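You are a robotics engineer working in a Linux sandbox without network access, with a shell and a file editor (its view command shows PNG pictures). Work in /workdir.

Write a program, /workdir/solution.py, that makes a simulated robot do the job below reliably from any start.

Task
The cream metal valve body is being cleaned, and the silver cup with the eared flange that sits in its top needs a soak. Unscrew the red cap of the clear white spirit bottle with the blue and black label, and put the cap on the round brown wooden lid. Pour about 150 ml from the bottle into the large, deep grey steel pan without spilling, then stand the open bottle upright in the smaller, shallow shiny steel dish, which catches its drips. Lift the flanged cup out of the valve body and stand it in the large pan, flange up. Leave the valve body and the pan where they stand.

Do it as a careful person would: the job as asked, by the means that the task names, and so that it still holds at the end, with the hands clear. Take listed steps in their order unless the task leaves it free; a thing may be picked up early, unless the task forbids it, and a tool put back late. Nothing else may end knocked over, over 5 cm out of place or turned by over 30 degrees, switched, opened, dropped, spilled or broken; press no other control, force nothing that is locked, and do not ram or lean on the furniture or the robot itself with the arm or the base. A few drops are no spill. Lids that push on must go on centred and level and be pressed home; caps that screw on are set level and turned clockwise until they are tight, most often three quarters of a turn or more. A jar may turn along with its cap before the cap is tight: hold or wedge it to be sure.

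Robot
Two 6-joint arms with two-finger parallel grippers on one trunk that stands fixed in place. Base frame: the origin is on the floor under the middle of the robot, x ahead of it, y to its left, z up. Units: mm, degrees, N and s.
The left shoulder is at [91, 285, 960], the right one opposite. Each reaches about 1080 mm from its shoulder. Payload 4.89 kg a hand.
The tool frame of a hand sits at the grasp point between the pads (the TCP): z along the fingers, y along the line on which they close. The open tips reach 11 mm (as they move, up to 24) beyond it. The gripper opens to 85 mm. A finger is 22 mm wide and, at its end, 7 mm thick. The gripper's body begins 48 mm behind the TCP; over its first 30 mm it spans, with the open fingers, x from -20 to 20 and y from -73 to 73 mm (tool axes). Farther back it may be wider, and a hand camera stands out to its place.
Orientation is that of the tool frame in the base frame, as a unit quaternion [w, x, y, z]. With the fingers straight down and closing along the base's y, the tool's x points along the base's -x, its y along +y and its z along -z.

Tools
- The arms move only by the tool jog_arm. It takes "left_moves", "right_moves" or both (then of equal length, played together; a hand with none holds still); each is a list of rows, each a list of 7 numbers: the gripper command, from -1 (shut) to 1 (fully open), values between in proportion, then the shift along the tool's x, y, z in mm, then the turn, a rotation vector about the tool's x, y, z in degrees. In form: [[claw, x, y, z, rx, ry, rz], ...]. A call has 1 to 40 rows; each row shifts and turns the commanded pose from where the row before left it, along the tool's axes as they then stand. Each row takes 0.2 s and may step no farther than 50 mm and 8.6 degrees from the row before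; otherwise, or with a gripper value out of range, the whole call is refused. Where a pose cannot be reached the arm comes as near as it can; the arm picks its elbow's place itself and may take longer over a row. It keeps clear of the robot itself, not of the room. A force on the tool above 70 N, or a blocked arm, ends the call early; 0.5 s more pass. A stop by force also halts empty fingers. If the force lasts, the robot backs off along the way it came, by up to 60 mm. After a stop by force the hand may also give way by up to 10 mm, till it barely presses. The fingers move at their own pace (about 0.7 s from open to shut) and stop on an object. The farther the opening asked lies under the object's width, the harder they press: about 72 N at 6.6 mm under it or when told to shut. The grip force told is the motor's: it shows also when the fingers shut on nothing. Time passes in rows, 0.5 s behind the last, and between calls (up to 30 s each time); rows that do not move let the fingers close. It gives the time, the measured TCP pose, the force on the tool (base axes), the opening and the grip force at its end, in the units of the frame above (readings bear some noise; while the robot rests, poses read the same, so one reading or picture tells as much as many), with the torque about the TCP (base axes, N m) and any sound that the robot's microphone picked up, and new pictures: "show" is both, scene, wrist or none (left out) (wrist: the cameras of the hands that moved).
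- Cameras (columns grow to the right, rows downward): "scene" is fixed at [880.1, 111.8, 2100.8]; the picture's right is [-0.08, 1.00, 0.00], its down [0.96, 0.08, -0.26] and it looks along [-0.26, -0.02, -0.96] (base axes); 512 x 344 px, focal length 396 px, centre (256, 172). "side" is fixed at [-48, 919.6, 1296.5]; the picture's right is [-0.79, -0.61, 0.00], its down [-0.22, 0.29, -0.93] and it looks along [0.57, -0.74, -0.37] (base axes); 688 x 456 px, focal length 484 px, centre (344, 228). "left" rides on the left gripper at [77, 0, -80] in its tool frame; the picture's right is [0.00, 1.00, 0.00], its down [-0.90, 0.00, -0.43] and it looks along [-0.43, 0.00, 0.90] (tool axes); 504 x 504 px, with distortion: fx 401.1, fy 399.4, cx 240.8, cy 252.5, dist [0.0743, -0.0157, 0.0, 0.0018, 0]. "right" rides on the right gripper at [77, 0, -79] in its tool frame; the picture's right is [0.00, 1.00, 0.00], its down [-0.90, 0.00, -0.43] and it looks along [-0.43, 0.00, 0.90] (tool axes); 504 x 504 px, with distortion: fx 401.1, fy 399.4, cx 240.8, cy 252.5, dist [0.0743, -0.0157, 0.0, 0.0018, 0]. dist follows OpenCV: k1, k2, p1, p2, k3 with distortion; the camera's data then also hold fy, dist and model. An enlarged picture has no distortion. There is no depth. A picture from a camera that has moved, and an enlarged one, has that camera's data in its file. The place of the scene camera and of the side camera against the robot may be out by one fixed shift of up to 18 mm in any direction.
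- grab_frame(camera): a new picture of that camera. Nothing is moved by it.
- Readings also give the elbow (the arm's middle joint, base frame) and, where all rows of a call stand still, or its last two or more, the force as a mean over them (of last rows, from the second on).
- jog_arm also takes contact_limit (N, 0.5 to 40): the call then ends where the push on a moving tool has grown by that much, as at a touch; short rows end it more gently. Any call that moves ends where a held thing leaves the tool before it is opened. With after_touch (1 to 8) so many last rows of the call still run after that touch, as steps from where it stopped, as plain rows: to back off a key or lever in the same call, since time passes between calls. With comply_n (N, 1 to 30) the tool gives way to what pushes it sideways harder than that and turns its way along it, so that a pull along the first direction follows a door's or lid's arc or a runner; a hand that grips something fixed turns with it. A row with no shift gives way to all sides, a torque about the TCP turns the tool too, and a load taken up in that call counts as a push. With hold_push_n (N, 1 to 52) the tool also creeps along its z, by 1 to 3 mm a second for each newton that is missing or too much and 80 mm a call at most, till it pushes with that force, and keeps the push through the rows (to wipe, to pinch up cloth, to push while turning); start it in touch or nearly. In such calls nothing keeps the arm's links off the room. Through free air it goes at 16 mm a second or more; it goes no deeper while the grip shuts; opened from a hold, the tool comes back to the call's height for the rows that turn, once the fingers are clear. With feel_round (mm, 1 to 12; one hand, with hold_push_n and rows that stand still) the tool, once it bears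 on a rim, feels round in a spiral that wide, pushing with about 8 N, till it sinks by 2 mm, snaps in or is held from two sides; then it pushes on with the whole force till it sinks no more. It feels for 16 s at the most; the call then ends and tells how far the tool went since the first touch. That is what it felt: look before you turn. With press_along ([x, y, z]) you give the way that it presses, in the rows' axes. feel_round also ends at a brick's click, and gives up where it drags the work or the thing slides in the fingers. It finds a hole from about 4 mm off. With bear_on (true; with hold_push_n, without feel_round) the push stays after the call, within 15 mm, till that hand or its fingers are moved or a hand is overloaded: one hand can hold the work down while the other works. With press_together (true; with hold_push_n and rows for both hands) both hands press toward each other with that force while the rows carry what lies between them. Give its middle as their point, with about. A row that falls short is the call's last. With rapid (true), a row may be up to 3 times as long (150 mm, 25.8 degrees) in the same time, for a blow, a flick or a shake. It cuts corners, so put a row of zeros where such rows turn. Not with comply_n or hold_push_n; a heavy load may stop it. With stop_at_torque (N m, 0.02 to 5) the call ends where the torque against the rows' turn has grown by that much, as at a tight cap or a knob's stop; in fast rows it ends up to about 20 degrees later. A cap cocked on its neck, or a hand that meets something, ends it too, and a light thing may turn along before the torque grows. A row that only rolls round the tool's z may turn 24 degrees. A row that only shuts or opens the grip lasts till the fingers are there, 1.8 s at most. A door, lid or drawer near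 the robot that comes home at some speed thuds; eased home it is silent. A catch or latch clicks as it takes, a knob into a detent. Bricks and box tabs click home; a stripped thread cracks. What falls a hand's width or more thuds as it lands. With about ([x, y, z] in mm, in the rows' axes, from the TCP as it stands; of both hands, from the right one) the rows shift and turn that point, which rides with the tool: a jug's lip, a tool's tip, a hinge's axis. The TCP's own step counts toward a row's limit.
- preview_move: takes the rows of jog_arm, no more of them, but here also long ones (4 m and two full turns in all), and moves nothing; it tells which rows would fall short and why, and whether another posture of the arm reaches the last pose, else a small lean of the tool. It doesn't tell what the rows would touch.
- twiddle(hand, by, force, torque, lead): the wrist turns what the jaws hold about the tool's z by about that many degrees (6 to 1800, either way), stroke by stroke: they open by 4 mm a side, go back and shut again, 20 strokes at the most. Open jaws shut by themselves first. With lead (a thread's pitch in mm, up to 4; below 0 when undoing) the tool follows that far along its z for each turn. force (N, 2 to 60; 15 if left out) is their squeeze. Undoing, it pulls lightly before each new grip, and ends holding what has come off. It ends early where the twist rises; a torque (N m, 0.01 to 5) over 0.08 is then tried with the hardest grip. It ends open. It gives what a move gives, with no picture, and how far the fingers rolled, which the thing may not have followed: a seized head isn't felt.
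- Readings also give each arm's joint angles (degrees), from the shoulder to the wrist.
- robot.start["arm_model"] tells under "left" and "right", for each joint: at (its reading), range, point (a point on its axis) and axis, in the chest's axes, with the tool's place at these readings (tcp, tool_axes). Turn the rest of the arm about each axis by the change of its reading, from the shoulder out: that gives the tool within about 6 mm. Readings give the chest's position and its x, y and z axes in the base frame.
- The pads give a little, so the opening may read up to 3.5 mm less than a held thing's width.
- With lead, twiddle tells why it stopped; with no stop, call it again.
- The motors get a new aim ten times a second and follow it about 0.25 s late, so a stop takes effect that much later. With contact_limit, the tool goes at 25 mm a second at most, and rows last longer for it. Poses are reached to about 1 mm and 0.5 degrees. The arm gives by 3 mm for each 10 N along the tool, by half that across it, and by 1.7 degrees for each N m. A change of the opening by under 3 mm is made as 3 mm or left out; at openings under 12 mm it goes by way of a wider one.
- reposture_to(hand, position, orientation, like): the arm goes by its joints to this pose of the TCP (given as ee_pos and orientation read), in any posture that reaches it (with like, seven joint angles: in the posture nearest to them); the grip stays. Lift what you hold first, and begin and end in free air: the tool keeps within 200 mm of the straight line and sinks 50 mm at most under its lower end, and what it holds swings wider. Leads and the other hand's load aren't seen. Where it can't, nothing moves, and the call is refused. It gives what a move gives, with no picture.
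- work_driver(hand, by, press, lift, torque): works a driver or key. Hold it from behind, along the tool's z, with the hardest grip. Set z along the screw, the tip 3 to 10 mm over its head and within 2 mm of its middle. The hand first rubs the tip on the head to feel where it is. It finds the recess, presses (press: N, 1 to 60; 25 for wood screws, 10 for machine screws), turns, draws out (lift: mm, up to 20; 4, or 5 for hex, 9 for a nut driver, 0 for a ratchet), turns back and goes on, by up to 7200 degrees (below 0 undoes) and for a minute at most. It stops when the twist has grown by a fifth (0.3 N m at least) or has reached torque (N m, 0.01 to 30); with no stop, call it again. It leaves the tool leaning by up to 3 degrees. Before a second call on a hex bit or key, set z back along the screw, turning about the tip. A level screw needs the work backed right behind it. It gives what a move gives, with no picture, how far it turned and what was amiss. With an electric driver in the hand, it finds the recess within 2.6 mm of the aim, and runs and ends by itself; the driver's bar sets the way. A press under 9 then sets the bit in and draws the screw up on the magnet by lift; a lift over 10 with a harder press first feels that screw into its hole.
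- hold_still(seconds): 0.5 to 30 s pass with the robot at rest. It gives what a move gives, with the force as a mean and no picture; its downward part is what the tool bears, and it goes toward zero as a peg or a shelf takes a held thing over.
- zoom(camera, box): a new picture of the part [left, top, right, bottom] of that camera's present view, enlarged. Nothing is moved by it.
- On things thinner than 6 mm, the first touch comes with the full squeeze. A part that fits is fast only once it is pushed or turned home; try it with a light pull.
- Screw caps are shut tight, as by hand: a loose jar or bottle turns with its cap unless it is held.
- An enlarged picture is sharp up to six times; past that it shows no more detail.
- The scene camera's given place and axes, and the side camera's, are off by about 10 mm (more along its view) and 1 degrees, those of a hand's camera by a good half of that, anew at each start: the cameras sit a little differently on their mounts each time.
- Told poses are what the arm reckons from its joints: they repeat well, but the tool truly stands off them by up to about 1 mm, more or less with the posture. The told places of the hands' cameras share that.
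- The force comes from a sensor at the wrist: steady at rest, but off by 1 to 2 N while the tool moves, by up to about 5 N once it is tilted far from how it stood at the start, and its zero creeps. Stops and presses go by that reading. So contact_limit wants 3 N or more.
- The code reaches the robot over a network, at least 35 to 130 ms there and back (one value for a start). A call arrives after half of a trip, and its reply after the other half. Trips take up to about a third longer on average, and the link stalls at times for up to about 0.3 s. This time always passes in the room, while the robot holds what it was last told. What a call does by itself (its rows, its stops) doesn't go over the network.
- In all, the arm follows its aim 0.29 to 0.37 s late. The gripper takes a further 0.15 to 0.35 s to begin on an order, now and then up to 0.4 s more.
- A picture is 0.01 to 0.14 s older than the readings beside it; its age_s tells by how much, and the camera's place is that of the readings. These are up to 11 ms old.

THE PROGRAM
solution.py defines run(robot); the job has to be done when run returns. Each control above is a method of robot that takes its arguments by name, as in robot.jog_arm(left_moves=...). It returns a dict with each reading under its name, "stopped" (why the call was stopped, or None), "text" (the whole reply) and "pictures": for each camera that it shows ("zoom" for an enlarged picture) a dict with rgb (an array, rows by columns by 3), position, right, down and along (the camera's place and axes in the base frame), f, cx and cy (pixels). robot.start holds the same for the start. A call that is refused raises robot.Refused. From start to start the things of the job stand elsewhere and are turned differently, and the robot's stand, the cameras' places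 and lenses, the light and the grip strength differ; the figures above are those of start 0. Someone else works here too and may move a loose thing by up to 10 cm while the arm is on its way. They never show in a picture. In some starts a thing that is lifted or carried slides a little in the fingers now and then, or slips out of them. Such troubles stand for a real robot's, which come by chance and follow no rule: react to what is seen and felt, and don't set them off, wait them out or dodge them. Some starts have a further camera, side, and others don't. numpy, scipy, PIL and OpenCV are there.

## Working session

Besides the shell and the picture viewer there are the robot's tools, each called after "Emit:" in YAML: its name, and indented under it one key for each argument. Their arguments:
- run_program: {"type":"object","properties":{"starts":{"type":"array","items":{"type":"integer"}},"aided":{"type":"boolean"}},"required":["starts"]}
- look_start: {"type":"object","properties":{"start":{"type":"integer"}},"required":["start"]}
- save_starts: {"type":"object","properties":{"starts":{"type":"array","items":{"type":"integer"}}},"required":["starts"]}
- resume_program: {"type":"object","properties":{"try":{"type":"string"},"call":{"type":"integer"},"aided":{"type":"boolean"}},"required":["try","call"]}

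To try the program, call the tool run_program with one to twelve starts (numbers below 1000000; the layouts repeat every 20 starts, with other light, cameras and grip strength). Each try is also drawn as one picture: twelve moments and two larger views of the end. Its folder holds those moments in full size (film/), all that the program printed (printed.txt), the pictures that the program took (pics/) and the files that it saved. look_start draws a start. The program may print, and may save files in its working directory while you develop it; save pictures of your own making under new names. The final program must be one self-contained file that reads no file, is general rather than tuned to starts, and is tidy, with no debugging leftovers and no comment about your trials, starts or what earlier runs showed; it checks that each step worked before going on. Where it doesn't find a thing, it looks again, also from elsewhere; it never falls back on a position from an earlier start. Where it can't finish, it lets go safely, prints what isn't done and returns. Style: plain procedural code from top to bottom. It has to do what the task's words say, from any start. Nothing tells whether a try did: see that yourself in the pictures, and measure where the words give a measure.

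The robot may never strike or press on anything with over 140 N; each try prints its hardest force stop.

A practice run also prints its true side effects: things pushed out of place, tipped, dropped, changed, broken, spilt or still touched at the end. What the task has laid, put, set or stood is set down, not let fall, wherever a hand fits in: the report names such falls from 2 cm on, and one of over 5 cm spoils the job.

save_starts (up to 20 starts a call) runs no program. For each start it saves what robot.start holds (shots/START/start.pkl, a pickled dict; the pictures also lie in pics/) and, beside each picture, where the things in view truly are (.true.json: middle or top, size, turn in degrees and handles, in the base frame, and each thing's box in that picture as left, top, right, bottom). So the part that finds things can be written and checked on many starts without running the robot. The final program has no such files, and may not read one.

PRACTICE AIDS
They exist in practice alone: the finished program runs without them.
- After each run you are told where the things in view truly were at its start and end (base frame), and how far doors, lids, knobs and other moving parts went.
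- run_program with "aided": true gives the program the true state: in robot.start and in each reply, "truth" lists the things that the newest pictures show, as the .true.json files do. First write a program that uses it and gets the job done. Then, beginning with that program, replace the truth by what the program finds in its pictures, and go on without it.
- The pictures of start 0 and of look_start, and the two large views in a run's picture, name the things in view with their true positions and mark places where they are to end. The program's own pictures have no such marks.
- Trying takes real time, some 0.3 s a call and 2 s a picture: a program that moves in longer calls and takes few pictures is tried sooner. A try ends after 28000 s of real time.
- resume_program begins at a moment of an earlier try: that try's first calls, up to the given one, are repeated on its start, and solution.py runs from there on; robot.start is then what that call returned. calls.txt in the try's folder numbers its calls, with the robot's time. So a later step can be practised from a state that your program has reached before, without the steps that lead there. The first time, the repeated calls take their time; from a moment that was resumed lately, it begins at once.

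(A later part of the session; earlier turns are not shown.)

```bash
cd /workdir && df -h . | tail -1 && wc -l dev/head.py dev/v*.py dev/devtail.py && cat dev/build.sh && cat dev/head.py dev/v0.py dev/v1.py
```

```text
/dev/vda        252G  1.7G   80G   3% /
   58 dev/head.py
  109 dev/v0.py
  138 dev/v1.py
   99 dev/v2.py
  155 dev/v3.py
  188 dev/v4.py
  496 dev/v5.py
    5 dev/views.py
   50 dev/devtail.py
 1298 total
cd /workdir/dev
if [ "$1" = final ]; then cat head.py v[0-9].py | grep -v "DEBUG\[" | grep -v "# DEV" > ../solution.py
else cat head.py v[0-9].py devtail.py > ../solution.py; fi
python3 -m py_compile ../solution.py && wc -l ../solution.py
"""Uncap the white spirit, pour 150 ml into the wash pan and put the valve's flanged cup in to soak.

The left hand holds, pours and moves the cup; the right hand deals with the cap.
Lengths are in mm, angles in degrees, forces in N and volumes in ml.
"""
import itertools

import cv2
import numpy as np
from scipy.optimize import brentq, least_squares
from scipy.spatial.transform import Rotation

UP = np.array([0.0, 0.0, 1.0])
SIDE = {"left": 1.0, "right": -1.0}

# The left arm; the right one is its mirror image.
ARM_BASE = np.array([60.0, 420.0, 960.0])
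UPPER_ARM, FOREARM, WRIST_OFFSET, WRIST_LINK, TOOL_LENGTH = 425.0, 392.0, 134.0, 100.0, 242.0
JOINT_LOW = np.array([-165, -90, -1, 9, -61, -160, -168])
JOINT_HIGH = np.array([165, 107, 1, 157, 268, 160, 168])
CAMERA_PLACE = np.array([77.0, 0.0, -80.0])
CAMERA_AXES = np.array([[0, 1, 0], [-0.9017, 0, -0.4324], [-0.4324, 0, 0.9017]]).T
GRIPPER_BALLS = np.array([[0, 48, 0, 15], [0, -48, 0, 15], [0, 54, -35, 20], [0, -54, -35, 20], [0, 50, -65, 24],
                          [0, -50, -65, 24], [0, 0, -90, 42], [0, 0, -140, 42], [0, 0, -190, 42],
                          [0, 0, -242, 48], [0, 0, -270, 45], [77, 0, -90, 30]], float)
MAST = np.array([-110.0, 0.0])

# The things. Heights count from the bench top.
WORK_AREA = ((320, -760), (1120, 800))
BENCH_GUESS = 800.0
BULK = {"pan": (106, 77), "dish": (76, 43), "lid": (66, 60), "bottle": (39, 247), "cup": (80, 142)}  # radius, height
RINGS = {"pan": [(104, 75), (85, 3)], "dish": [(74, 40), (63, 12)], "lid": [(65, 32)],
         "bottle": [(17.5, 238)], "cup": [(36.5, 133), (20, 107)]}  # radius and height of round edges
PAN_FLOOR, DISH_FLOOR, LID_TOP = 4.0, 14.0, 38.0
BOTTLE_RADIUS, BOTTLE_GRIP, LABEL_TOP, MOUTH, CAP_TOP = 38.0, 116.0, 139.5, 243.0, 246.0
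BOTTLE_INSIDE = ([1, 3, 8, 157, 165, 172, 212, 216, 243], [27, 33, 36.7, 36.7, 35.3, 32.5, 12.5, 11, 11])
BOTTLE_BALLS = np.array([[-90, 0, 0, 46], [-40, 0, 0, 40], [30, 0, 0, 40], [110, 0, 0, 20]], float)
CAP_RADIUS, CAP_HEIGHT = 17.5, 22.0
CUP_HEIGHT, CUP_BORE, FLANGE_TOP = 56.0, 36.3, 133.0
HALF_FLANGE = [(48.5, 0), (48.5, 7), (40, 17), (36, 24), (26, 35), (24, 49), (21, 53), (6, 63), (2.5, 64), (-1, 63),
               (-17.5, 50.5), (-53, 52), (-55, 50), (-55, 39), (-53, 37.3), (-23.5, 35), (-31.8, 26.7),
               (-37.4, 17.5), (-40.2, 8.6), (-41, 0)]
DOSE, NEWTONS_PER_ML = 150.0, 0.00765

CARRY_HEIGHT = 105.0  # of the bottle's foot
STANDOFF = 95.0  # of the hand from the bottle's axis, before it goes in
BOTTLE_SQUEEZE = 18.0  # the thin bottle keeps a dent from about 22 N on
SURE = 0.42  # the least score at which a thing counts as found
TRIES = 2  # of each step

READINGS = {}  # the robot's latest readings, and the opening last asked of each gripper
WORLD = {}  # the bench's height, the cameras' mounts and where each thing was last seen


class Trouble(Exception):
    """A step did not work out."""


# ---------------------------------------------------------------- arm geometry

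def turn_about(axis, degrees):
    return Rotation.from_rotvec(degrees * np.asarray(axis, float), degrees=True).as_matrix()


def pointing_down(yaw=0.0, lean=0.0):
    """Tool axes with the fingers down, leaning away from the hand's camera."""
    return turn_about(UP, yaw) @ np.diag([-1.0, 1.0, -1.0]) @ turn_about([0, 1, 0], -lean)


def pointing_level(heading):
    """Tool axes with the fingers level and the camera on top."""
    return turn_about(UP, heading) @ np.array([[0.0, 0.0, 1.0], [0.0, -1.0, 0.0], [1.0, 0.0, 0.0]])


def looking_at(target, eye, yaw):
    """The tool pose that puts the hand's camera at eye, aimed at target."""
    along = np.subtract(target, eye) / np.linalg.norm(np.subtract(target, eye))
    down = np.cross(along, turn_about(UP, yaw)[:, 1])
    down /= np.linalg.norm(down)
    axes = Rotation.from_matrix(np.column_stack([np.cross(down, along), down, along]) @ CAMERA_AXES.T).as_matrix()
    return eye - axes @ CAMERA_PLACE, axes


def bearing(hand, place):
    """The direction from an arm's base to a place."""
    return np.degrees(np.arctan2(place[1] - SIDE[hand] * ARM_BASE[1], place[0] - ARM_BASE[0]))


def joints_for(hand, pose, flipped):
    """Joint angles, elbow up, for a tool pose. A pose out of reach gives an elbow angle outside its range."""
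    mirror = np.diag([1.0, SIDE[hand], 1.0])
    x, _, z = (mirror @ pose[1] @ mirror).T
    wrist = mirror @ pose[0] - TOOL_LENGTH * z - ARM_BASE
    swing = np.arctan2(wrist[1], wrist[0]) + np.arcsin(min(WRIST_OFFSET / np.hypot(*wrist[:2]), 1.0))
    out, side = np.array([np.cos(swing), np.sin(swing), 0.0]), np.array([-np.sin(swing), np.cos(swing), 0.0])
    bend = np.arccos(np.clip(-z @ side, -0.9999, 0.9999)) * (-1 if flipped else 1)
    link = np.cross(z, side) / np.sin(bend)
    end = wrist + WRIST_OFFSET * side - WRIST_LINK * link
    elbow = np.arccos(np.clip((end @ end - UPPER_ARM ** 2 - FOREARM ** 2) / (2 * UPPER_ARM * FOREARM), -1, 1))
    shoulder = np.arctan2(end @ out, end[2]) - np.arctan2(FOREARM * np.sin(elbow), UPPER_ARM + FOREARM * np.cos(elbow))
    pitch = (np.degrees(shoulder + elbow - np.arctan2(-link[2], link @ out)) + 76) % 360 - 76
    roll = np.arctan2(z @ np.cross(link, x), -link @ x)
    return np.array([*np.degrees([-swing, shoulder, 0, elbow]), pitch, *np.degrees([bend, roll])])


def arm_shape(hand, joints):
    """The tool's axes at these joint angles, and balls (x, y, z, radius) that enclose the arm."""
    swing, shoulder, _, bend_elbow, pitch, bend, roll = np.radians(joints)
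    out, side = np.array([np.cos(swing), -np.sin(swing), 0.0]), np.array([np.sin(swing), np.cos(swing), 0.0])
    elbow = ARM_BASE + UPPER_ARM * (np.sin(shoulder) * out + np.cos(shoulder) * UP)
    end = elbow + FOREARM * (np.sin(shoulder + bend_elbow) * out + np.cos(shoulder + bend_elbow) * UP)
    link = np.cos(shoulder + bend_elbow - pitch) * out - np.sin(shoulder + bend_elbow - pitch) * UP
    z = np.cross(side, link) * np.sin(bend) - side * np.cos(bend)
    x = np.cross(z, link) * np.sin(roll) - link * np.cos(roll)
    axes = np.column_stack([x, np.cross(z, x), z])
    tool = end - WRIST_OFFSET * side + WRIST_LINK * link + TOOL_LENGTH * z
    centres = np.vstack([tool + GRIPPER_BALLS[:, :3] @ axes.T, np.linspace(end - WRIST_OFFSET * side, end, 3),
                         np.linspace(end, elbow, 6)[1:], np.linspace(elbow, ARM_BASE, 6) - WRIST_OFFSET * side])
    radii = np.concatenate([GRIPPER_BALLS[:, 3], [55] * 3, [45] * 4, [65] * 7])
    mirror = np.diag([1.0, SIDE[hand], 1.0])
    return mirror @ axes @ mirror, np.column_stack([centres @ mirror, radii])


def joint_margin(joints):
    """How many degrees the arm is from a joint's end or from a straight wrist."""
    margins = np.delete(np.minimum(joints - JOINT_LOW, JOINT_HIGH - joints), 2)
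    return min(margins.min(), abs(joints[5]) - 18)


def is_flipped(hand):
    return READINGS[hand + "_joint angles"][5] < 0


def other(hand):
    return "right" if hand == "left" else "left"


def room_at(hand, poses, flipped=False, ignoring=(), load=()):
    """The least margin over these poses: mm to the things and the other arm, or twice the degrees to a joint's end.

    load lists balls, in the tool's frame, around what the hand carries.
    """
    posts = [(*MAST, 50, 3000)] + [(*WORLD[name][:2], radius, WORLD[name][2] + height)
                                   for name, (radius, height) in BULK.items() if name in WORLD and name not in ignoring]
    posts = np.array(posts, float)
    beside = arm_shape(other(hand), READINGS[other(hand) + "_joint angles"])[1]
    room = np.inf
    for place, axes in poses:
        joints = joints_for(hand, (place, axes), flipped)
        carried = [[*(place + axes @ ball[:3]), ball[3]] for ball in load]
        balls = np.vstack([arm_shape(hand, joints)[1], *carried])[:, None]
        aside = np.linalg.norm(balls[..., :2] - posts[:, :2], axis=2) - posts[:, 2]
        to_things = np.hypot(np.maximum(aside, 0), np.maximum(balls[..., 2] - posts[:, 3], 0)) - balls[..., 3]
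        to_arm = np.linalg.norm(balls[..., :3] - beside[:, :3], axis=2) - balls[..., 3] - beside[:, 3]
        room = min(room, 2 * joint_margin(joints), to_things.min(), to_arm.min())
    return room


def path_between(hand, start, goal, flipped, count):
    """Poses along a straight line, eased at both ends, with the wrist turning the way its joints allow."""
    first, last = joints_for(hand, start, flipped), joints_for(hand, goal, flipped)
    pace = np.minimum(np.minimum(np.arange(count), np.arange(count)[::-1]) + 1, 3)
    shares = np.cumsum(pace)[:-1] / pace.sum()
    return [(start[0] + share * (goal[0] - start[0]), arm_shape(hand, first + share * (last - first))[0])
            for share in shares] + [goal]


# ---------------------------------------------------------------- cameras

def make_view(picture, camera):
    """A picture together with its lens and the camera's told place."""
    axes = np.column_stack([picture["right"], picture["down"], picture["along"]])
    return {"camera": camera, "rgb": np.ascontiguousarray(picture["rgb"], np.uint8),
            "place": np.array(picture["position"], float), "axes": Rotation.from_matrix(axes).as_matrix(),
            "f": np.array([picture["f"], picture.get("fy", picture["f"])], float),
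            "centre": np.array([picture["cx"], picture["cy"]], float) - 0.5,
            "dist": np.array(picture.get("dist", np.zeros(5)), float)}


def camera_pose(view, mounts=None):
    """The camera's place and axes, corrected for how it sits on its mount."""
    mount = (mounts or WORLD["mounts"]).get(view["camera"], np.zeros(6))
    turn = Rotation.from_rotvec(mount[3:], degrees=True).as_matrix()
    return view["place"] + view["axes"] @ mount[:3], view["axes"] @ turn


def distort(view, xy):
    k1, k2, p1, p2, k3 = view["dist"][:5]
    x, y = xy[..., 0], xy[..., 1]
    r2 = np.minimum(x * x + y * y, 1.5)
    gain = 1 + r2 * (k1 + r2 * (k2 + r2 * k3))
    return np.stack([x * gain + 2 * p1 * x * y + p2 * (r2 + 2 * x * x),
                     y * gain + 2 * p2 * x * y + p1 * (r2 + 2 * y * y)], -1)


def project(view, points):
    """Pixels of points given in the base frame."""
    place, axes = camera_pose(view)
    local = (np.asarray(points, float) - place) @ axes
    xy = np.clip(local[..., :2] / np.maximum(local[..., 2:], 1e-3), -5, 5)
    return distort(view, xy) * view["f"] + view["centre"]


def sight_lines(view, pixels, mounts=None):
    """The camera's place and the directions in which it sees these pixels."""
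    place, axes = camera_pose(view, mounts)
    xy = seen = (np.asarray(pixels, float) - view["centre"]) / view["f"]
    for _ in range(5):
        xy = xy + seen - distort(view, xy)
    return place, np.concatenate([xy, np.ones_like(xy[..., :1])], -1) @ axes.T


def on_plane(view, pixels, height, mounts=None):
    place, rays = sight_lines(view, pixels, mounts)
    return place + rays * (height - place[2]) / rays[..., 2:]


def in_picture(view, pixels):
    rows, columns = view["rgb"].shape[:2]
    return (pixels > 2).all(-1) & (pixels < [columns - 3, rows - 3]).all(-1)


def in_sight(view, pixels):
    """Which pixels lie in the picture, and not where a hand camera sees its own open fingers."""
    inside = in_picture(view, pixels)
    if view["camera"] in SIDE:
        x, y = np.moveaxis((pixels - view["centre"]) / view["f"], -1, 0)
        inside &= (np.abs(x) < 0.31) | (y < 0.12)
    return inside


def sample(image, pixels):
    pixels = pixels.astype(np.float32)
    return cv2.remap(image, pixels[..., 0], pixels[..., 1], cv2.INTER_LINEAR, borderMode=cv2.BORDER_REPLICATE)


def grid(low, high, step, height):
    """Points of a level grid; its rows run along the base's x, its columns along y."""
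    x, y = np.meshgrid(np.arange(low[0], high[0], step), np.arange(low[1], high[1], step), indexing="ij")
    return np.dstack([x, y, np.full(x.shape, float(height))])


def top_view(view, points):
    """The picture laid onto a grid, and which of the grid it covers."""
    pixels = project(view, points)
    return sample(view["rgb"].astype(np.float32), pixels), in_sight(view, pixels)


def bench_matches(views, reach):
    """Pixels that show the same patch of the bench top, for each pair of views."""
    step, half = 2.0, 16
    points = grid(*WORK_AREA, step, WORLD["bench"])
    maps = []
    for view in views:
        rgb, seen = top_view(view, points)
        grey = np.log(rgb.mean(2) + 10)
        grain = np.tanh((cv2.GaussianBlur(grey, None, 0.8) - cv2.GaussianBlur(grey, None, 4)) / 0.08)
        whole = cv2.erode(seen.astype(np.uint8), np.ones((2 * half + 1,) * 2, np.uint8)) > 0
        maps.append((grain, whole))
    edge = half + reach
    spots = [(r, c) for r in range(edge, points.shape[0] - edge, 20) for c in range(edge, points.shape[1] - edge, 20)]
    matches = []
    for i, j in itertools.combinations(range(len(views)), 2):
        pairs = []
        for r, c in spots:
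            if not (maps[i][1][r, c] and maps[j][1][r, c]):
                continue
            fit = cv2.matchTemplate(maps[j][0][r - edge:r + edge + 1, c - edge:c + edge + 1],
                                    maps[i][0][r - half:r + half + 1, c - half:c + half + 1], cv2.TM_CCOEFF_NORMED)
            a, b = np.unravel_index(fit.argmax(), fit.shape)
            if fit[a, b] > 0.6 and 0 < min(a, b) and max(a, b) < 2 * reach:
                shift = [a - reach + vertex(fit[a - 1:a + 2, b]), b - reach + vertex(fit[a, b - 1:b + 2]), 0]
                pairs.append([points[r, c], points[r, c] + step * np.array(shift)])
        if len(pairs) > 3:
            pairs = np.array(pairs)
            matches.append((views[i], project(views[i], pairs[:, 0]), views[j], project(views[j], pairs[:, 1])))
    return matches


def vertex(three):
    """Where the parabola through three neighbouring values peaks."""
    return 0.5 * (three[0] - three[2]) / np.minimum(three[0] - 2 * three[1] + three[2], -1e-9)


def calibrate(views):
    """Find the bench's height and how the cameras sit on their mounts, so that all views agree."""
    cameras = sorted({view["camera"] for view in views})
    spread = np.concatenate([np.array([10, 10, 15, 1, 1, 1]) * (0.6 if name in SIDE else 1.0) for name in cameras])

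    def mismatch(values, matches):
        mounts = dict(zip(cameras, values[1:].reshape(-1, 6)))
        gaps = [(on_plane(a, at_a, values[0], mounts) - on_plane(b, at_b, values[0], mounts))[:, :2].ravel()
                for a, at_a, b, at_b in matches]
        return np.concatenate(gaps + [0.5 * values[1:] / spread])

    values = np.concatenate([[WORLD["bench"]], np.zeros(len(spread))])
    for reach, scales in ((22, (10.0, 2.0)), (3, (0.5,))):
        matches = bench_matches(views, reach)
        for scale in scales:
            values = least_squares(mismatch, values, args=(matches,), loss="cauchy", f_scale=scale,
                                   x_scale=np.concatenate([[5.0], spread]), max_nfev=40).x
        WORLD["bench"], WORLD["mounts"] = values[0], dict(zip(cameras, values[1:].reshape(-1, 6)))
    return int((np.abs(mismatch(values, matches)) < 1).sum())
```

```bash
cd /workdir && cat dev/v2.py dev/v3.py
```

```text
# ---------------------------------------------------------------- finding things

def redness(rgb):
    red, green, blue = np.moveaxis(rgb.astype(np.float32), -1, 0)
    return np.clip((red - green - np.abs(green - blue)) / (red + 20), 0, 1)


def brownness(rgb):
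    red, _, blue = np.moveaxis(rgb.astype(np.float32), -1, 0)
    return (red - blue) / (red + blue + 20)


def blueness(rgb):
    red, _, blue = np.moveaxis(rgb.astype(np.float32), -1, 0)
    return np.clip((blue - red) / (red + blue + 15), 0, 0.7)


def brightness(rgb):
    return np.log(rgb.astype(np.float32) + 10)


def edge_directions(image, faint):
    """Edges as complex numbers at twice their normal's angle; edges well above faint count alike."""
    image = np.atleast_3d(cv2.GaussianBlur(image, None, 0.7))
    slope = np.gradient(image, axis=0) + 1j * np.gradient(image, axis=1)
    return (slope ** 2).sum(2) / ((np.abs(slope) ** 2).sum(2) + faint ** 2)


def correlate(image, kernel):
    return cv2.filter2D(image.astype(np.float32), -1, kernel.astype(np.float32), borderType=cv2.BORDER_CONSTANT)


def outline_votes(edges, seen, outline, step):
    """For each place of the outline: how well the edges follow it, and how much of it is in sight."""
    points, tangents = outline
    half = int(np.abs(points[:, :2]).max() / step) + 4
    cells = tuple(np.round(points[:, :2] / step).astype(int).T + half)
    wanted = -(tangents[:, 0] + 1j * tangents[:, 1]) ** 2
    kernels = np.zeros((2 * half + 1, 2 * half + 1, 3))
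    np.add.at(kernels, cells, np.column_stack([wanted.real, wanted.imag, np.abs(wanted)]) / len(points))
    kernels = cv2.GaussianBlur(kernels, None, 0.7)
    return (correlate(edges.real * seen, kernels[..., 0]) + correlate(edges.imag * seen, kernels[..., 1]),
            correlate(seen, kernels[..., 2]))


def circle(radius, first=0.0, last=360.0, count=180):
    """Points and tangents of a level circle or arc, anticlockwise."""
    angles = np.radians(np.linspace(first, last, count))
    spokes = np.column_stack([np.cos(angles), np.sin(angles), np.zeros(count)])
    return radius * spokes, np.cross(UP, spokes)


def flange_outline():
    """Points and tangents of the top edge of the cup's flange and of its bore, the metal to their left."""
    corners = np.array([(x, y, 0) for x, y in HALF_FLANGE] + [(x, -y, 0) for x, y in HALF_FLANGE[-2::-1]], float)
    points, tangents = circle(CUP_BORE, count=90)
    points, tangents = list(points), list(-tangents)
    for a, b in zip(corners, corners[1:]):
        length = np.linalg.norm(b - a)
        for along in np.arange(1.0, length, 2.0):
            points.append(a + (b - a) * along / length)
            tangents.append((b - a) / length)
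    return np.array(points), np.array(tangents)


def disc_contrast(image, seen, radius):
    """By how much a disc of this radius (in cells) exceeds its surroundings, at each place."""
    half = int(1.5 * radius) + 1
    distance = np.hypot(*np.mgrid[-half:half + 1, -half:half + 1]) / radius
    disc, around = (correlate(image * seen, mask) / (correlate(seen, mask) + 3)
                    for mask in (distance < 0.9, (distance > 1.15) & (distance < 1.5)))
    return disc - around


def search(name, views, near=None, reach=150):
    """The likeliest place of a thing's foot on the bench, and how sure that is (0 to 1)."""
    area = WORK_AREA if near is None else (near[:2] - reach - 110, near[:2] + reach + 110)
    step = 2.0
    votes = cover = 0
    for view, (radius, height) in itertools.product(views, RINGS[name]):
        points = grid(*area, step, WORLD["bench"] + height)
        rgb, seen = top_view(view, points)
        edges = edge_directions(redness(rgb), 0.04) if name == "bottle" else edge_directions(brightness(rgb), 0.07)
        fit, sight = outline_votes(edges, seen, circle(radius), step)
        if name == "bottle":
            fit *= np.clip(disc_contrast(redness(rgb), seen, radius / step) / 0.2, 0, 1)
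        elif name == "lid":
            fit *= np.clip(disc_contrast(brownness(rgb), seen, radius / step) / 0.1, 0, 1)
        elif name == "dish":
            fit *= np.clip(2 - disc_contrast(brownness(rgb), seen, radius / step) / 0.06, 0, 1)
        votes, cover = votes + fit, cover + sight
    score = votes / np.maximum(cover, len(RINGS[name]) * max(0.8, 0.3 * len(views)))
    if near is not None:
        score[np.linalg.norm(points[..., :2] - near[:2], axis=2) > reach] = 0
    best = np.unravel_index(score.argmax(), score.shape)
    DEBUG['score'] = score, points
    return np.array([*points[best][:2], WORLD["bench"]]), float(score[best])


def across_edge(view, points, tangents):
    """Pixels of an outline, and the picture directions that point to its right."""
    pixels = project(view, points)
    along = project(view, points + tangents) - pixels
    along /= np.linalg.norm(along, axis=-1, keepdims=True) + 1e-9
    return pixels, np.stack([-along[..., 1], along[..., 0]], -1)


def fit_outline(views, images, outline, place, axes, spread, reaches, faint, either_way=False):
    """Move a thing's pose until its outline lies on the pictures' edges.

    outline(eye) gives points and tangents in the thing's frame, as seen from eye; the images are
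    high inside it, unless either_way. spread tells how far each of the shift and the turn may be off.
    Gives the place, the axes and the share of the outline that lies on an edge.
    """
    def posed(values):
        return place + axes @ values[:3], axes @ Rotation.from_rotvec(values[3:], degrees=True).as_matrix()

    def misses(values, found):
        origin, frame = posed(values)
        return np.concatenate([((project(view, origin + points @ frame.T) - edge) * normals).sum(1)
                               for view, points, edge, normals in found] + [values / spread])

    values = np.zeros(6)
    for reach in reaches:
        origin, frame = posed(values)
        found, total = [], 0
        for view, image in zip(views, images):
            points, tangents = outline((camera_pose(view)[0] - origin) @ frame)
            pixels, normals = across_edge(view, origin + points @ frame.T, tangents @ frame.T)
            steps = np.arange(-reach - 1, reach + 1.5, 0.5)
            profile = sample(cv2.GaussianBlur(image, None, 0.8), pixels[:, None] + steps[:, None] * normals[:, None])
            fall = profile[:, :-4] - profile[:, 4:]
            fall = np.abs(fall) if either_way else fall
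            best = (fall * (1 - 0.5 * (steps[2:-2] / reach) ** 2)).argmax(1)
            good = (fall[np.arange(len(best)), best] > faint) & in_picture(view, pixels)
            found.append((view, points[good], (pixels + steps[2:-2][best, None] * normals)[good], normals[good]))
            total += len(points)
        values = least_squares(misses, values, args=(found,), loss="cauchy", f_scale=max(reach / 5, 1.0),
                               x_scale=spread, max_nfev=20).x
    return *posed(values), float((np.abs(misses(values, found)[:-6]) < 1.5).sum() / total)


def label_outline(eye):
    """The near top edge and the sides of the blue band of the label."""
    facing = np.degrees(np.arctan2(eye[1], eye[0]))
    half = np.degrees(np.arccos(min(BOTTLE_RADIUS / np.hypot(*eye[:2]), 0.9)))
    points, tangents = circle(BOTTLE_RADIUS, facing - half, facing + half, 64)
    drop = np.outer(np.arange(1.0, 10.0), UP)
    return (np.vstack([points[3:-3], points[0] - drop, points[-1] - drop]),
            np.vstack([-tangents[3:-3], 0 * drop - UP, 0 * drop + UP]))


def fit_label(view, place, axes, slack, lean):
    """The pose of the label's top edge, sought within slack (mm along the axes) and lean (about y) of a guess."""
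    blue = blueness(view["rgb"])
    soft = cv2.GaussianBlur(blue, None, 4)
    eye = camera_pose(view)[0]

    def contrast(centre):
        points, tangents = label_outline((eye - centre) @ axes)
        pixels, normals = across_edge(view, centre + points @ axes.T, tangents @ axes.T)
        inside, outside = sample(soft, np.array([pixels - 6 * normals, pixels + 6 * normals]))
        return np.mean((inside - outside) * in_picture(view, pixels))

    shifts = itertools.product(*[np.linspace(-far, far, int(far / 2.5) + 1) for far in slack])
    place = max((place + axes @ shift for shift in shifts), key=contrast)
    spread = np.array([20, 20, 20, 0.01, lean, 0.01])
    return fit_outline([view], [blue], label_outline, place, axes, spread, (16, 8, 4, 4), 0.06)


def fit_cap(view, centre):
    """The middle of the upright cap, from the place and size of its red patch in a close view."""
    red = redness(cv2.GaussianBlur(view["rgb"], None, 1))
    rims = np.vstack([circle(CAP_RADIUS - inset, count=60)[0] + height * UP
                      for inset, height in ((0.5, -14), (0, -11), (0.3, 9), (2, 11))])

    def outline(eye):
        sight = rims - eye
        flat = np.cross(UP, -eye) / np.linalg.norm(eye[:2])
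        plane = np.column_stack([-flat, np.cross(-eye, flat) / np.linalg.norm(eye)])
        seen = (sight @ plane / (sight @ -eye)[:, None] * 1e4).astype(np.float32)
        corners = rims[cv2.convexHull(seen, returnPoints=False)[:, 0]]
        sides = np.roll(corners, -1, 0) - corners
        return corners + sides / 2, sides / np.linalg.norm(sides, axis=1, keepdims=True)

    spread = np.array([10, 10, 4, 0.01, 0.01, 0.01])
    centre, _, share = fit_outline([view], [np.minimum(red, 0.4)], outline, centre, np.eye(3), spread,
                                   (30, 15, 6, 4), 0.06)
    return centre, share


def fit_flange(views, place, axes=None):
    """The pose of the top of the cup's flange; without axes, its turn is sought in the first view."""
    outline = flange_outline()
    if axes is None:
        step = 1.5
        points = grid(place[:2] - 110, place[:2] + 110, step, place[2])
        rgb, seen = top_view(views[0], points)
        edges = edge_directions(brightness(rgb), 0.07)
        turns = [turn_about(UP, yaw) for yaw in range(0, 360, 4)]
        votes = np.array([outline_votes(edges, seen, [part @ turn.T for part in outline], step)[0] for turn in turns])
        best = np.unravel_index(votes.argmax(), votes.shape)
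        place, axes = points[best[1:]], turns[best[0]]
    images = [brightness(view["rgb"]).mean(2) for view in views]
    spread = np.array([10, 10, 10, 8, 8, 8])
    leans = [turn_about(axis, 7) for axis in ([0, 0, 0], [1, 0, 0], [-1, 0, 0], [0, 1, 0], [0, -1, 0])]
    fits = [fit_outline(views, images, lambda eye: outline, place, axes @ lean, spread, (14, 10, 6, 4, 3), 0.08, True)
            for lean in leans]
    return max(fits, key=lambda fit: fit[2])


def volume_below(up, level):
    """How much the bottle holds below a level; up and level are in the bottle's frame."""
    heights = np.arange(1.5, MOUTH)
    radii = np.interp(heights, *BOTTLE_INSIDE)
    chord = np.clip((level - heights * up[2]) / (radii * max(np.hypot(*up[:2]), 1e-3)), -1, 1)
    return float((radii ** 2 * (np.arcsin(chord) + chord * np.sqrt(1 - chord ** 2) + np.pi / 2)).sum() / 1000)


def volume_kept(tilt):
    """How much stays in the bottle at this tilt."""
    up = np.array([np.sin(np.radians(tilt)), 0, np.cos(np.radians(tilt))])
    return volume_below(up, up @ [-BOTTLE_INSIDE[1][-1], 0, MOUTH])


def surface_votes(view, foot, axes, volumes):
    """For each volume: how clearly the view shows the line where its surface would meet the tilted bottle's wall."""
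    up, eye = axes[2], (camera_pose(view)[0] - foot) @ axes
    uphill = np.array([*up[:2], 0]) / np.hypot(*up[:2])
    heights = np.arange(20.0, 210.0, 0.5)
    radii = np.interp(heights, *BOTTLE_INSIDE)
    levels = np.arange(-30.0, 200.0)
    levels = np.interp(volumes, [volume_below(up, level) for level in levels], levels)
    image = cv2.GaussianBlur(brightness(view["rgb"]), None, 1.0)
    votes = np.zeros(len(volumes))
    for index, level in enumerate(levels):
        rise = (level - heights * up[2]) / (up @ uphill)
        wet = np.abs(rise) < 0.9 * radii
        for way in (1, -1):
            if wet.sum() < 10:
                continue
            half_width = way * np.sqrt(radii[wet] ** 2 - rise[wet] ** 2)
            line = np.outer(rise[wet], uphill) + np.outer(half_width, np.cross(UP, uphill)) + np.outer(heights[wet], UP)
            pixels, normals = across_edge(view, foot + line @ axes.T, np.gradient(line, axis=0) @ axes.T)
            over_label = eye + (line - eye) * np.minimum((eye[2] - LABEL_TOP) / np.maximum(eye[2] - line[:, 2:], 1), 1)
            shown = (np.hypot(*over_label[:, :2].T) < BOTTLE_RADIUS - 1) & in_picture(view, pixels)
            tangents = normals[:, ::-1] * [1, -1]
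            a, b, c, d = sample(image, pixels + 1.5 * np.array([normals, -normals, tangents, -tangents]))
            across, along = ((a - b) ** 2).sum(1), ((c - d) ** 2).sum(1)
            lengths = np.linalg.norm(np.gradient(pixels, axis=0), axis=1)
            votes[index] += ((across - 2 * along) / (across + 2 * along + 0.1 ** 2) * lengths * shown).sum()
    return votes
```

```bash
cd /workdir && cat dev/v4.py dev/devtail.py dev/lib.py
```

```text
# ---------------------------------------------------------------- moving and looking

def call(robot, control, **arguments):
    try:
        reply = getattr(robot, control)(**arguments)
    except robot.Refused as refusal:
        raise Trouble(f"{control} was refused: {refusal}") from refusal
    READINGS.update(reply)
    return reply


def tool_pose(hand):
    w, x, y, z = READINGS[hand + "_orientation"]
    return np.array(READINGS[hand + "_ee_pos"], float), Rotation.from_quat([x, y, z, w]).as_matrix()


def shifted(pose, shift):
    return pose[0] + shift, pose[1]


def steps_along(poses):
    """The shift and turn from each pose to the next, in the tool's axes."""
    return np.array([[*(axes.T @ (next_place - place)), *Rotation.from_matrix(axes.T @ next_axes).as_rotvec(degrees=True)]
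                     for (place, axes), (next_place, next_axes) in zip(poses, poses[1:])])


def follow(robot, hand, poses, touch=None):
    """Go through the poses, one a row. With touch (N), tell whether the hand met something on the way."""
    options = {"contact_limit": touch} if touch else {}
    claw = READINGS[hand + "_asked"] / 42.5 - 1
    for first in range(0, len(poses), 40):
        rows = [[claw, *step] for step in steps_along([tool_pose(hand)] + poses[first:first + 40]).tolist()]
        stopped = call(robot, "jog_arm", **{hand + "_moves": rows}, **options)["stopped"]
        if stopped and touch and "left the tool" not in stopped:
            return True
        if stopped:
            raise Trouble(stopped)
    if np.linalg.norm(tool_pose(hand)[0] - poses[-1][0]) > 8:
        raise Trouble(f"the {hand} hand fell short of its aim")
    return False


def move(robot, hand, goal, stride=45.0, twist=7.5, touch=None):
    """Go straight to a pose, by at most stride mm and twist degrees a row."""
    start, flipped = tool_pose(hand), is_flipped(hand)
    if joint_margin(joints_for(hand, goal, flipped)) < -5:
        raise Trouble(f"a pose is out of the {hand} arm's reach")
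    count = int(np.linalg.norm(goal[0] - start[0]) / stride) + 1
    while True:
        poses = path_between(hand, start, goal, flipped, count)
        steps = np.linalg.norm(steps_along([start] + poses).reshape(-1, 2, 3), axis=2)
        if (steps <= [stride, twist]).all() or count > 160:
            return follow(robot, hand, poses, touch)
        count += 1 + count // 10


def rise_to(robot, hand, height, stride=45.0):
    """Go straight up until the tool is at least this high over the bench, drawing in where reach requires it."""
    pose = tool_pose(hand)
    rise = WORLD["bench"] + height - pose[0][2]
    if rise > 3:
        inward = -turn_about(UP, bearing(hand, pose[0]))[:, 0]
        goals = [shifted(pose, rise * UP + far * inward) for far in range(0, 300, 10)]
        move(robot, hand, max(goals, key=lambda goal: min(joints_for(hand, goal, is_flipped(hand))[3], 10)), stride)


def set_fingers(robot, hand, opening):
    READINGS[hand + "_asked"] = float(opening)
    call(robot, "jog_arm", **{hand + "_moves": [[float(opening) / 42.5 - 1, 0, 0, 0, 0, 0, 0]] * 2})
    return READINGS[hand + "_width"]


def is_holding(hand):
    return READINGS[hand + "_grip_force"] > 4 and READINGS[hand + "_width"] > 6


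def lookout(hand):
    """The pose in which a free hand waits, looking down on its half of the bench."""
    return survey_poses(hand)[0]


def survey_poses(hand):
    side, bench = SIDE[hand], WORLD["bench"]
    return [looking_at([x, side * y, bench], np.array([eye_x, side * eye_y, bench + eye_z]), side * yaw)
            for x, y, eye_x, eye_y, eye_z, yaw in ((550, 400, 470, 380, 620, 0), (560, 500, 540, 160, 460, 80),
                                                   (780, 40, 420, 280, 520, -35), (550, 70, 570, 210, 550, -110))]


def level_lookout(hand):
    return np.array([600, SIDE[hand] * 380, WORLD["bench"] + 500]), pointing_level(0)


def flip_wrist(robot, hand, flipped):
    """Change between the posture for work from above and the one, wrist up, for a level hand."""
    here, there = (lookout(hand), level_lookout(hand)) if flipped else (level_lookout(hand), lookout(hand))
    move(robot, hand, here)
    x, y, z, w = Rotation.from_matrix(there[1]).as_quat().tolist()
    call(robot, "reposture_to", hand=hand, position=there[0].tolist(), orientation=[w, x, y, z],
         like=joints_for(hand, there, flipped).tolist())
    if is_flipped(hand) != flipped:
        raise Trouble(f"the {hand} arm did not change its posture")


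def park(robot, hand):
    """Take a hand up, over the tallest thing, and back to its lookout."""
    rise_to(robot, hand, 330)
    if is_flipped(hand):
        flip_wrist(robot, hand, False)
    elif np.linalg.norm(tool_pose(hand)[0] - lookout(hand)[0]) > 10:
        move(robot, hand, lookout(hand))


def look(robot, camera, settle=0.5):
    if camera in SIDE and settle:
        call(robot, "hold_still", seconds=settle)
    return make_view(call(robot, "grab_frame", camera=camera)["pictures"][camera], camera)


def look_from(robot, hand, target, offset, ignoring=()):
    """A view of target from about this offset, or None where the arm has no room for that."""
    heading = bearing(hand, target)
    inward = -turn_about(UP, heading)[:, 0]
    for nearer, yaw in itertools.product(range(0, 300, 30), (0, -30, 30)):
        pose = looking_at(target, target + offset + nearer * inward, heading + yaw)
        if room_at(hand, path_between(hand, tool_pose(hand), pose, False, 6)[1:], ignoring=ignoring) > 15:
            move(robot, hand, pose)
            return look(robot, hand)
    return None


def glance(robot, name, hand=None):
    """Look for a thing near its last place without moving; tell whether it was seen."""
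    views = [look(robot, camera) for camera in ("scene", hand) if camera]
    choices = [views] + [[view] for view in views if len(views) > 1]
    for chosen in choices:
        place, score = search(name, chosen, WORLD[name])
        if score > SURE:
            WORLD[name] = place
            return True
    return False


def locate(robot, name, hand):
    """Bring a thing's place up to date, looking from more and more places with the given hand if need be."""
    if name in WORLD and glance(robot, name, hand):
        return
    park(robot, hand)
    views = [look(robot, "scene"), look(robot, hand)]
    targets = [WORLD.get(name, search(name, views)[0])] * 2
    targets += [np.array([650, SIDE[hand] * y, WORLD["bench"]]) for y in (400, 0, -300)]
    for target, aside in zip(targets, (0, 200, 0, 100, 300)):
        view = look_from(robot, hand, target, np.array([-80, SIDE[hand] * aside, 560]))
        if view:
            views.append(view)
            place, score = max(search(name, views), search(name, [view]), key=lambda found: found[1])
            if score > SURE:
                WORLD[name] = place
                park(robot, hand)
                return
    park(robot, hand)
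    raise Trouble(f"the {name} is not to be seen")


def has_moved(robot, name, hand=None):
    before = WORLD[name]
    return glance(robot, name, hand) and np.linalg.norm(WORLD[name] - before) > 10


def survey(robot):
    """Look over the bench from several sides, calibrate the cameras and find the things."""
    for hand in ("right", "left"):
        park(robot, hand)
    views = [look(robot, "scene")]
    for hand in ("right", "left"):
        for pose in survey_poses(hand)[::-1]:
            move(robot, hand, pose)
            views.append(look(robot, hand))
    if calibrate(views) < 200:
        raise Trouble("the cameras do not agree on the bench")
    for name in BULK:
        place, score = search(name, views)
        if score > SURE:
            WORLD[name] = place
    for name in BULK:
        if name not in WORLD:
            locate(robot, name, "right" if name in ("dish", "lid") else "left")




# ======== DEV
import pickle, sys, time
DEBUG = {}
np.set_printoptions(precision=1, suppress=True, linewidth=200)
_SH, _TR, _LOG = [], {}, open('log.txt', 'w')
_N = {'pan': 'wash pan', 'dish': 'parts dish_top', 'lid': 'wooden lid', 'bottle': 'white spirit bottle', 'cup': 'flanged cup', 'cap': 'lid', 'valve': 'valve body'}
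def _log(*a):
    print(f"{READINGS.get('t', 0):6.1f}", *a, file=_LOG); _LOG.flush()
_call, _n = call, [0]
def call(robot, control, **k):
    r = _call(robot, control, **k); _n[0] += 1
    T = {t['name'] + ('_top' if 'top' in t else ''): t for t in r.get('truth') or []}
    who = [f.f_code.co_name for f in (sys._getframe(i) for i in range(1, 7) if True) ] if len(__import__('inspect').stack(0)) > 7 else []
    ch = []
    for n, key in _N.items():
        if key in T:
            c = np.array(T[key].get('centre', T[key].get('top'))); s = (tuple(c), T[key].get('tilt'), T[key].get('yaw'))
            if _TR.get(n, (None,))[0] != s[0] or _TR[n][1:] != s[1:]:
                rel = ''
                for h in SIDE:
                    p, R = tool_pose(h)
                    if np.linalg.norm(c - p) < 90: rel += f' in {h[0]} {(c - p) @ R}'
                ch.append(f'{n} {c} tilt {s[1]} yaw {s[2]}{rel}')
            _TR[n] = s
    if control == 'grab_frame':
        _SH.append(dict(pic=r['pictures'][k['camera']], cam=k['camera'], S={a: b for a, b in READINGS.items() if a not in ('pictures', 'text', 'arm_model', 'truth')}, truth=r.get('truth'), W=dict(WORLD), who=who, n=_n[0]))
        _log(f'#{_n[0]} shot {len(_SH) - 1}', k['camera'], '<'.join(who[1:4]), *ch)
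    elif control != 'hold_still' or ch:
        h = 'left' if 'left_moves' in k or k.get('hand') == 'left' else 'right'
        _log(f'#{_n[0]}', control, h[0], '<'.join(w for w in who[:4] if w not in ('follow', 'move')), np.array(READINGS[h + '_ee_pos']), 'w', READINGS[h + '_width'], READINGS[h + '_grip_force'], 'F', READINGS[h + '_wrist_force'], (r['stopped'] or '')[:90], r.get('fingers rolled', ''), '||' if ch else '', *ch)
    return r
def _wrap(name, show):
    f = globals()[name]
    def g(*a, **k):
        r = f(*a, **k); _log('   ', name, show(r, *a)); return r
    globals()[name] = g
def _err(n, p): return np.array(p) - _TR[n][0] if n in _TR else p
_wrap('search', lambda r, n, v, *a: f'{n} {[x["camera"][0] for x in v]} {_err(n, r[0])[:2]} {r[1]:.2f}')
_wrap('fit_label', lambda r, *a: f'{_err("bottle", r[0] - 18 * r[1][:, 2])} lean {Rotation.from_matrix(a[2].T @ r[1]).as_rotvec(degrees=True)[1]:.1f} {r[2]:.2f}')
_wrap('fit_cap', lambda r, *a: f'{_err("cap", r[0])} vs guess {r[0] - a[1]} {r[1]:.2f}')
_wrap('fit_flange', lambda r, *a: f'{_err("cup", r[0] - 28 * r[1][:, 2] - 3 * r[1][:, 0])} {Rotation.from_matrix(r[1]).as_euler("zyx", degrees=True)} {r[2]:.2f}')
_wrap('surface_votes', lambda r, v, f, ax, vols: f'tilt {present_tilt():.1f} V {vols[r.argmax()]:.0f} {r.max():.0f}/{r[abs(vols - vols[r.argmax()]) > 16].max():.0f}')
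_wrap('bear', lambda r, *a: f'{r:.0f}')
_wrap('calibrate', lambda r, *a: f'{r} {WORLD["bench"]:.1f} {WORLD["mounts"]}')
_run = run
def run(robot):
    try: _run(robot)
    finally: pickle.dump(_SH, open('shots.pkl', 'wb'))
import pickle, glob, os, time
for f in ['head.py']+sorted(os.path.basename(x) for x in glob.glob('/workdir/dev/v[0-9].py')): exec(open('/workdir/dev/'+f).read())
np.set_printoptions(precision=2, suppress=True, linewidth=180)
def shots(run):
    L=pickle.load(open(f'/workdir/runs/{run}/shots.pkl','rb'))
    V=[]
    for l in L:
        v=make_view(l['pic'],l['cam']); v['S']=l['S']; v['T']={t['name'] + ('_top' if 'top' in t else ''): t for t in (l['truth'] or [])}; V.append(v)
    return V
DEBUG={}
WORLD.update(mounts={},bench=800.)
```

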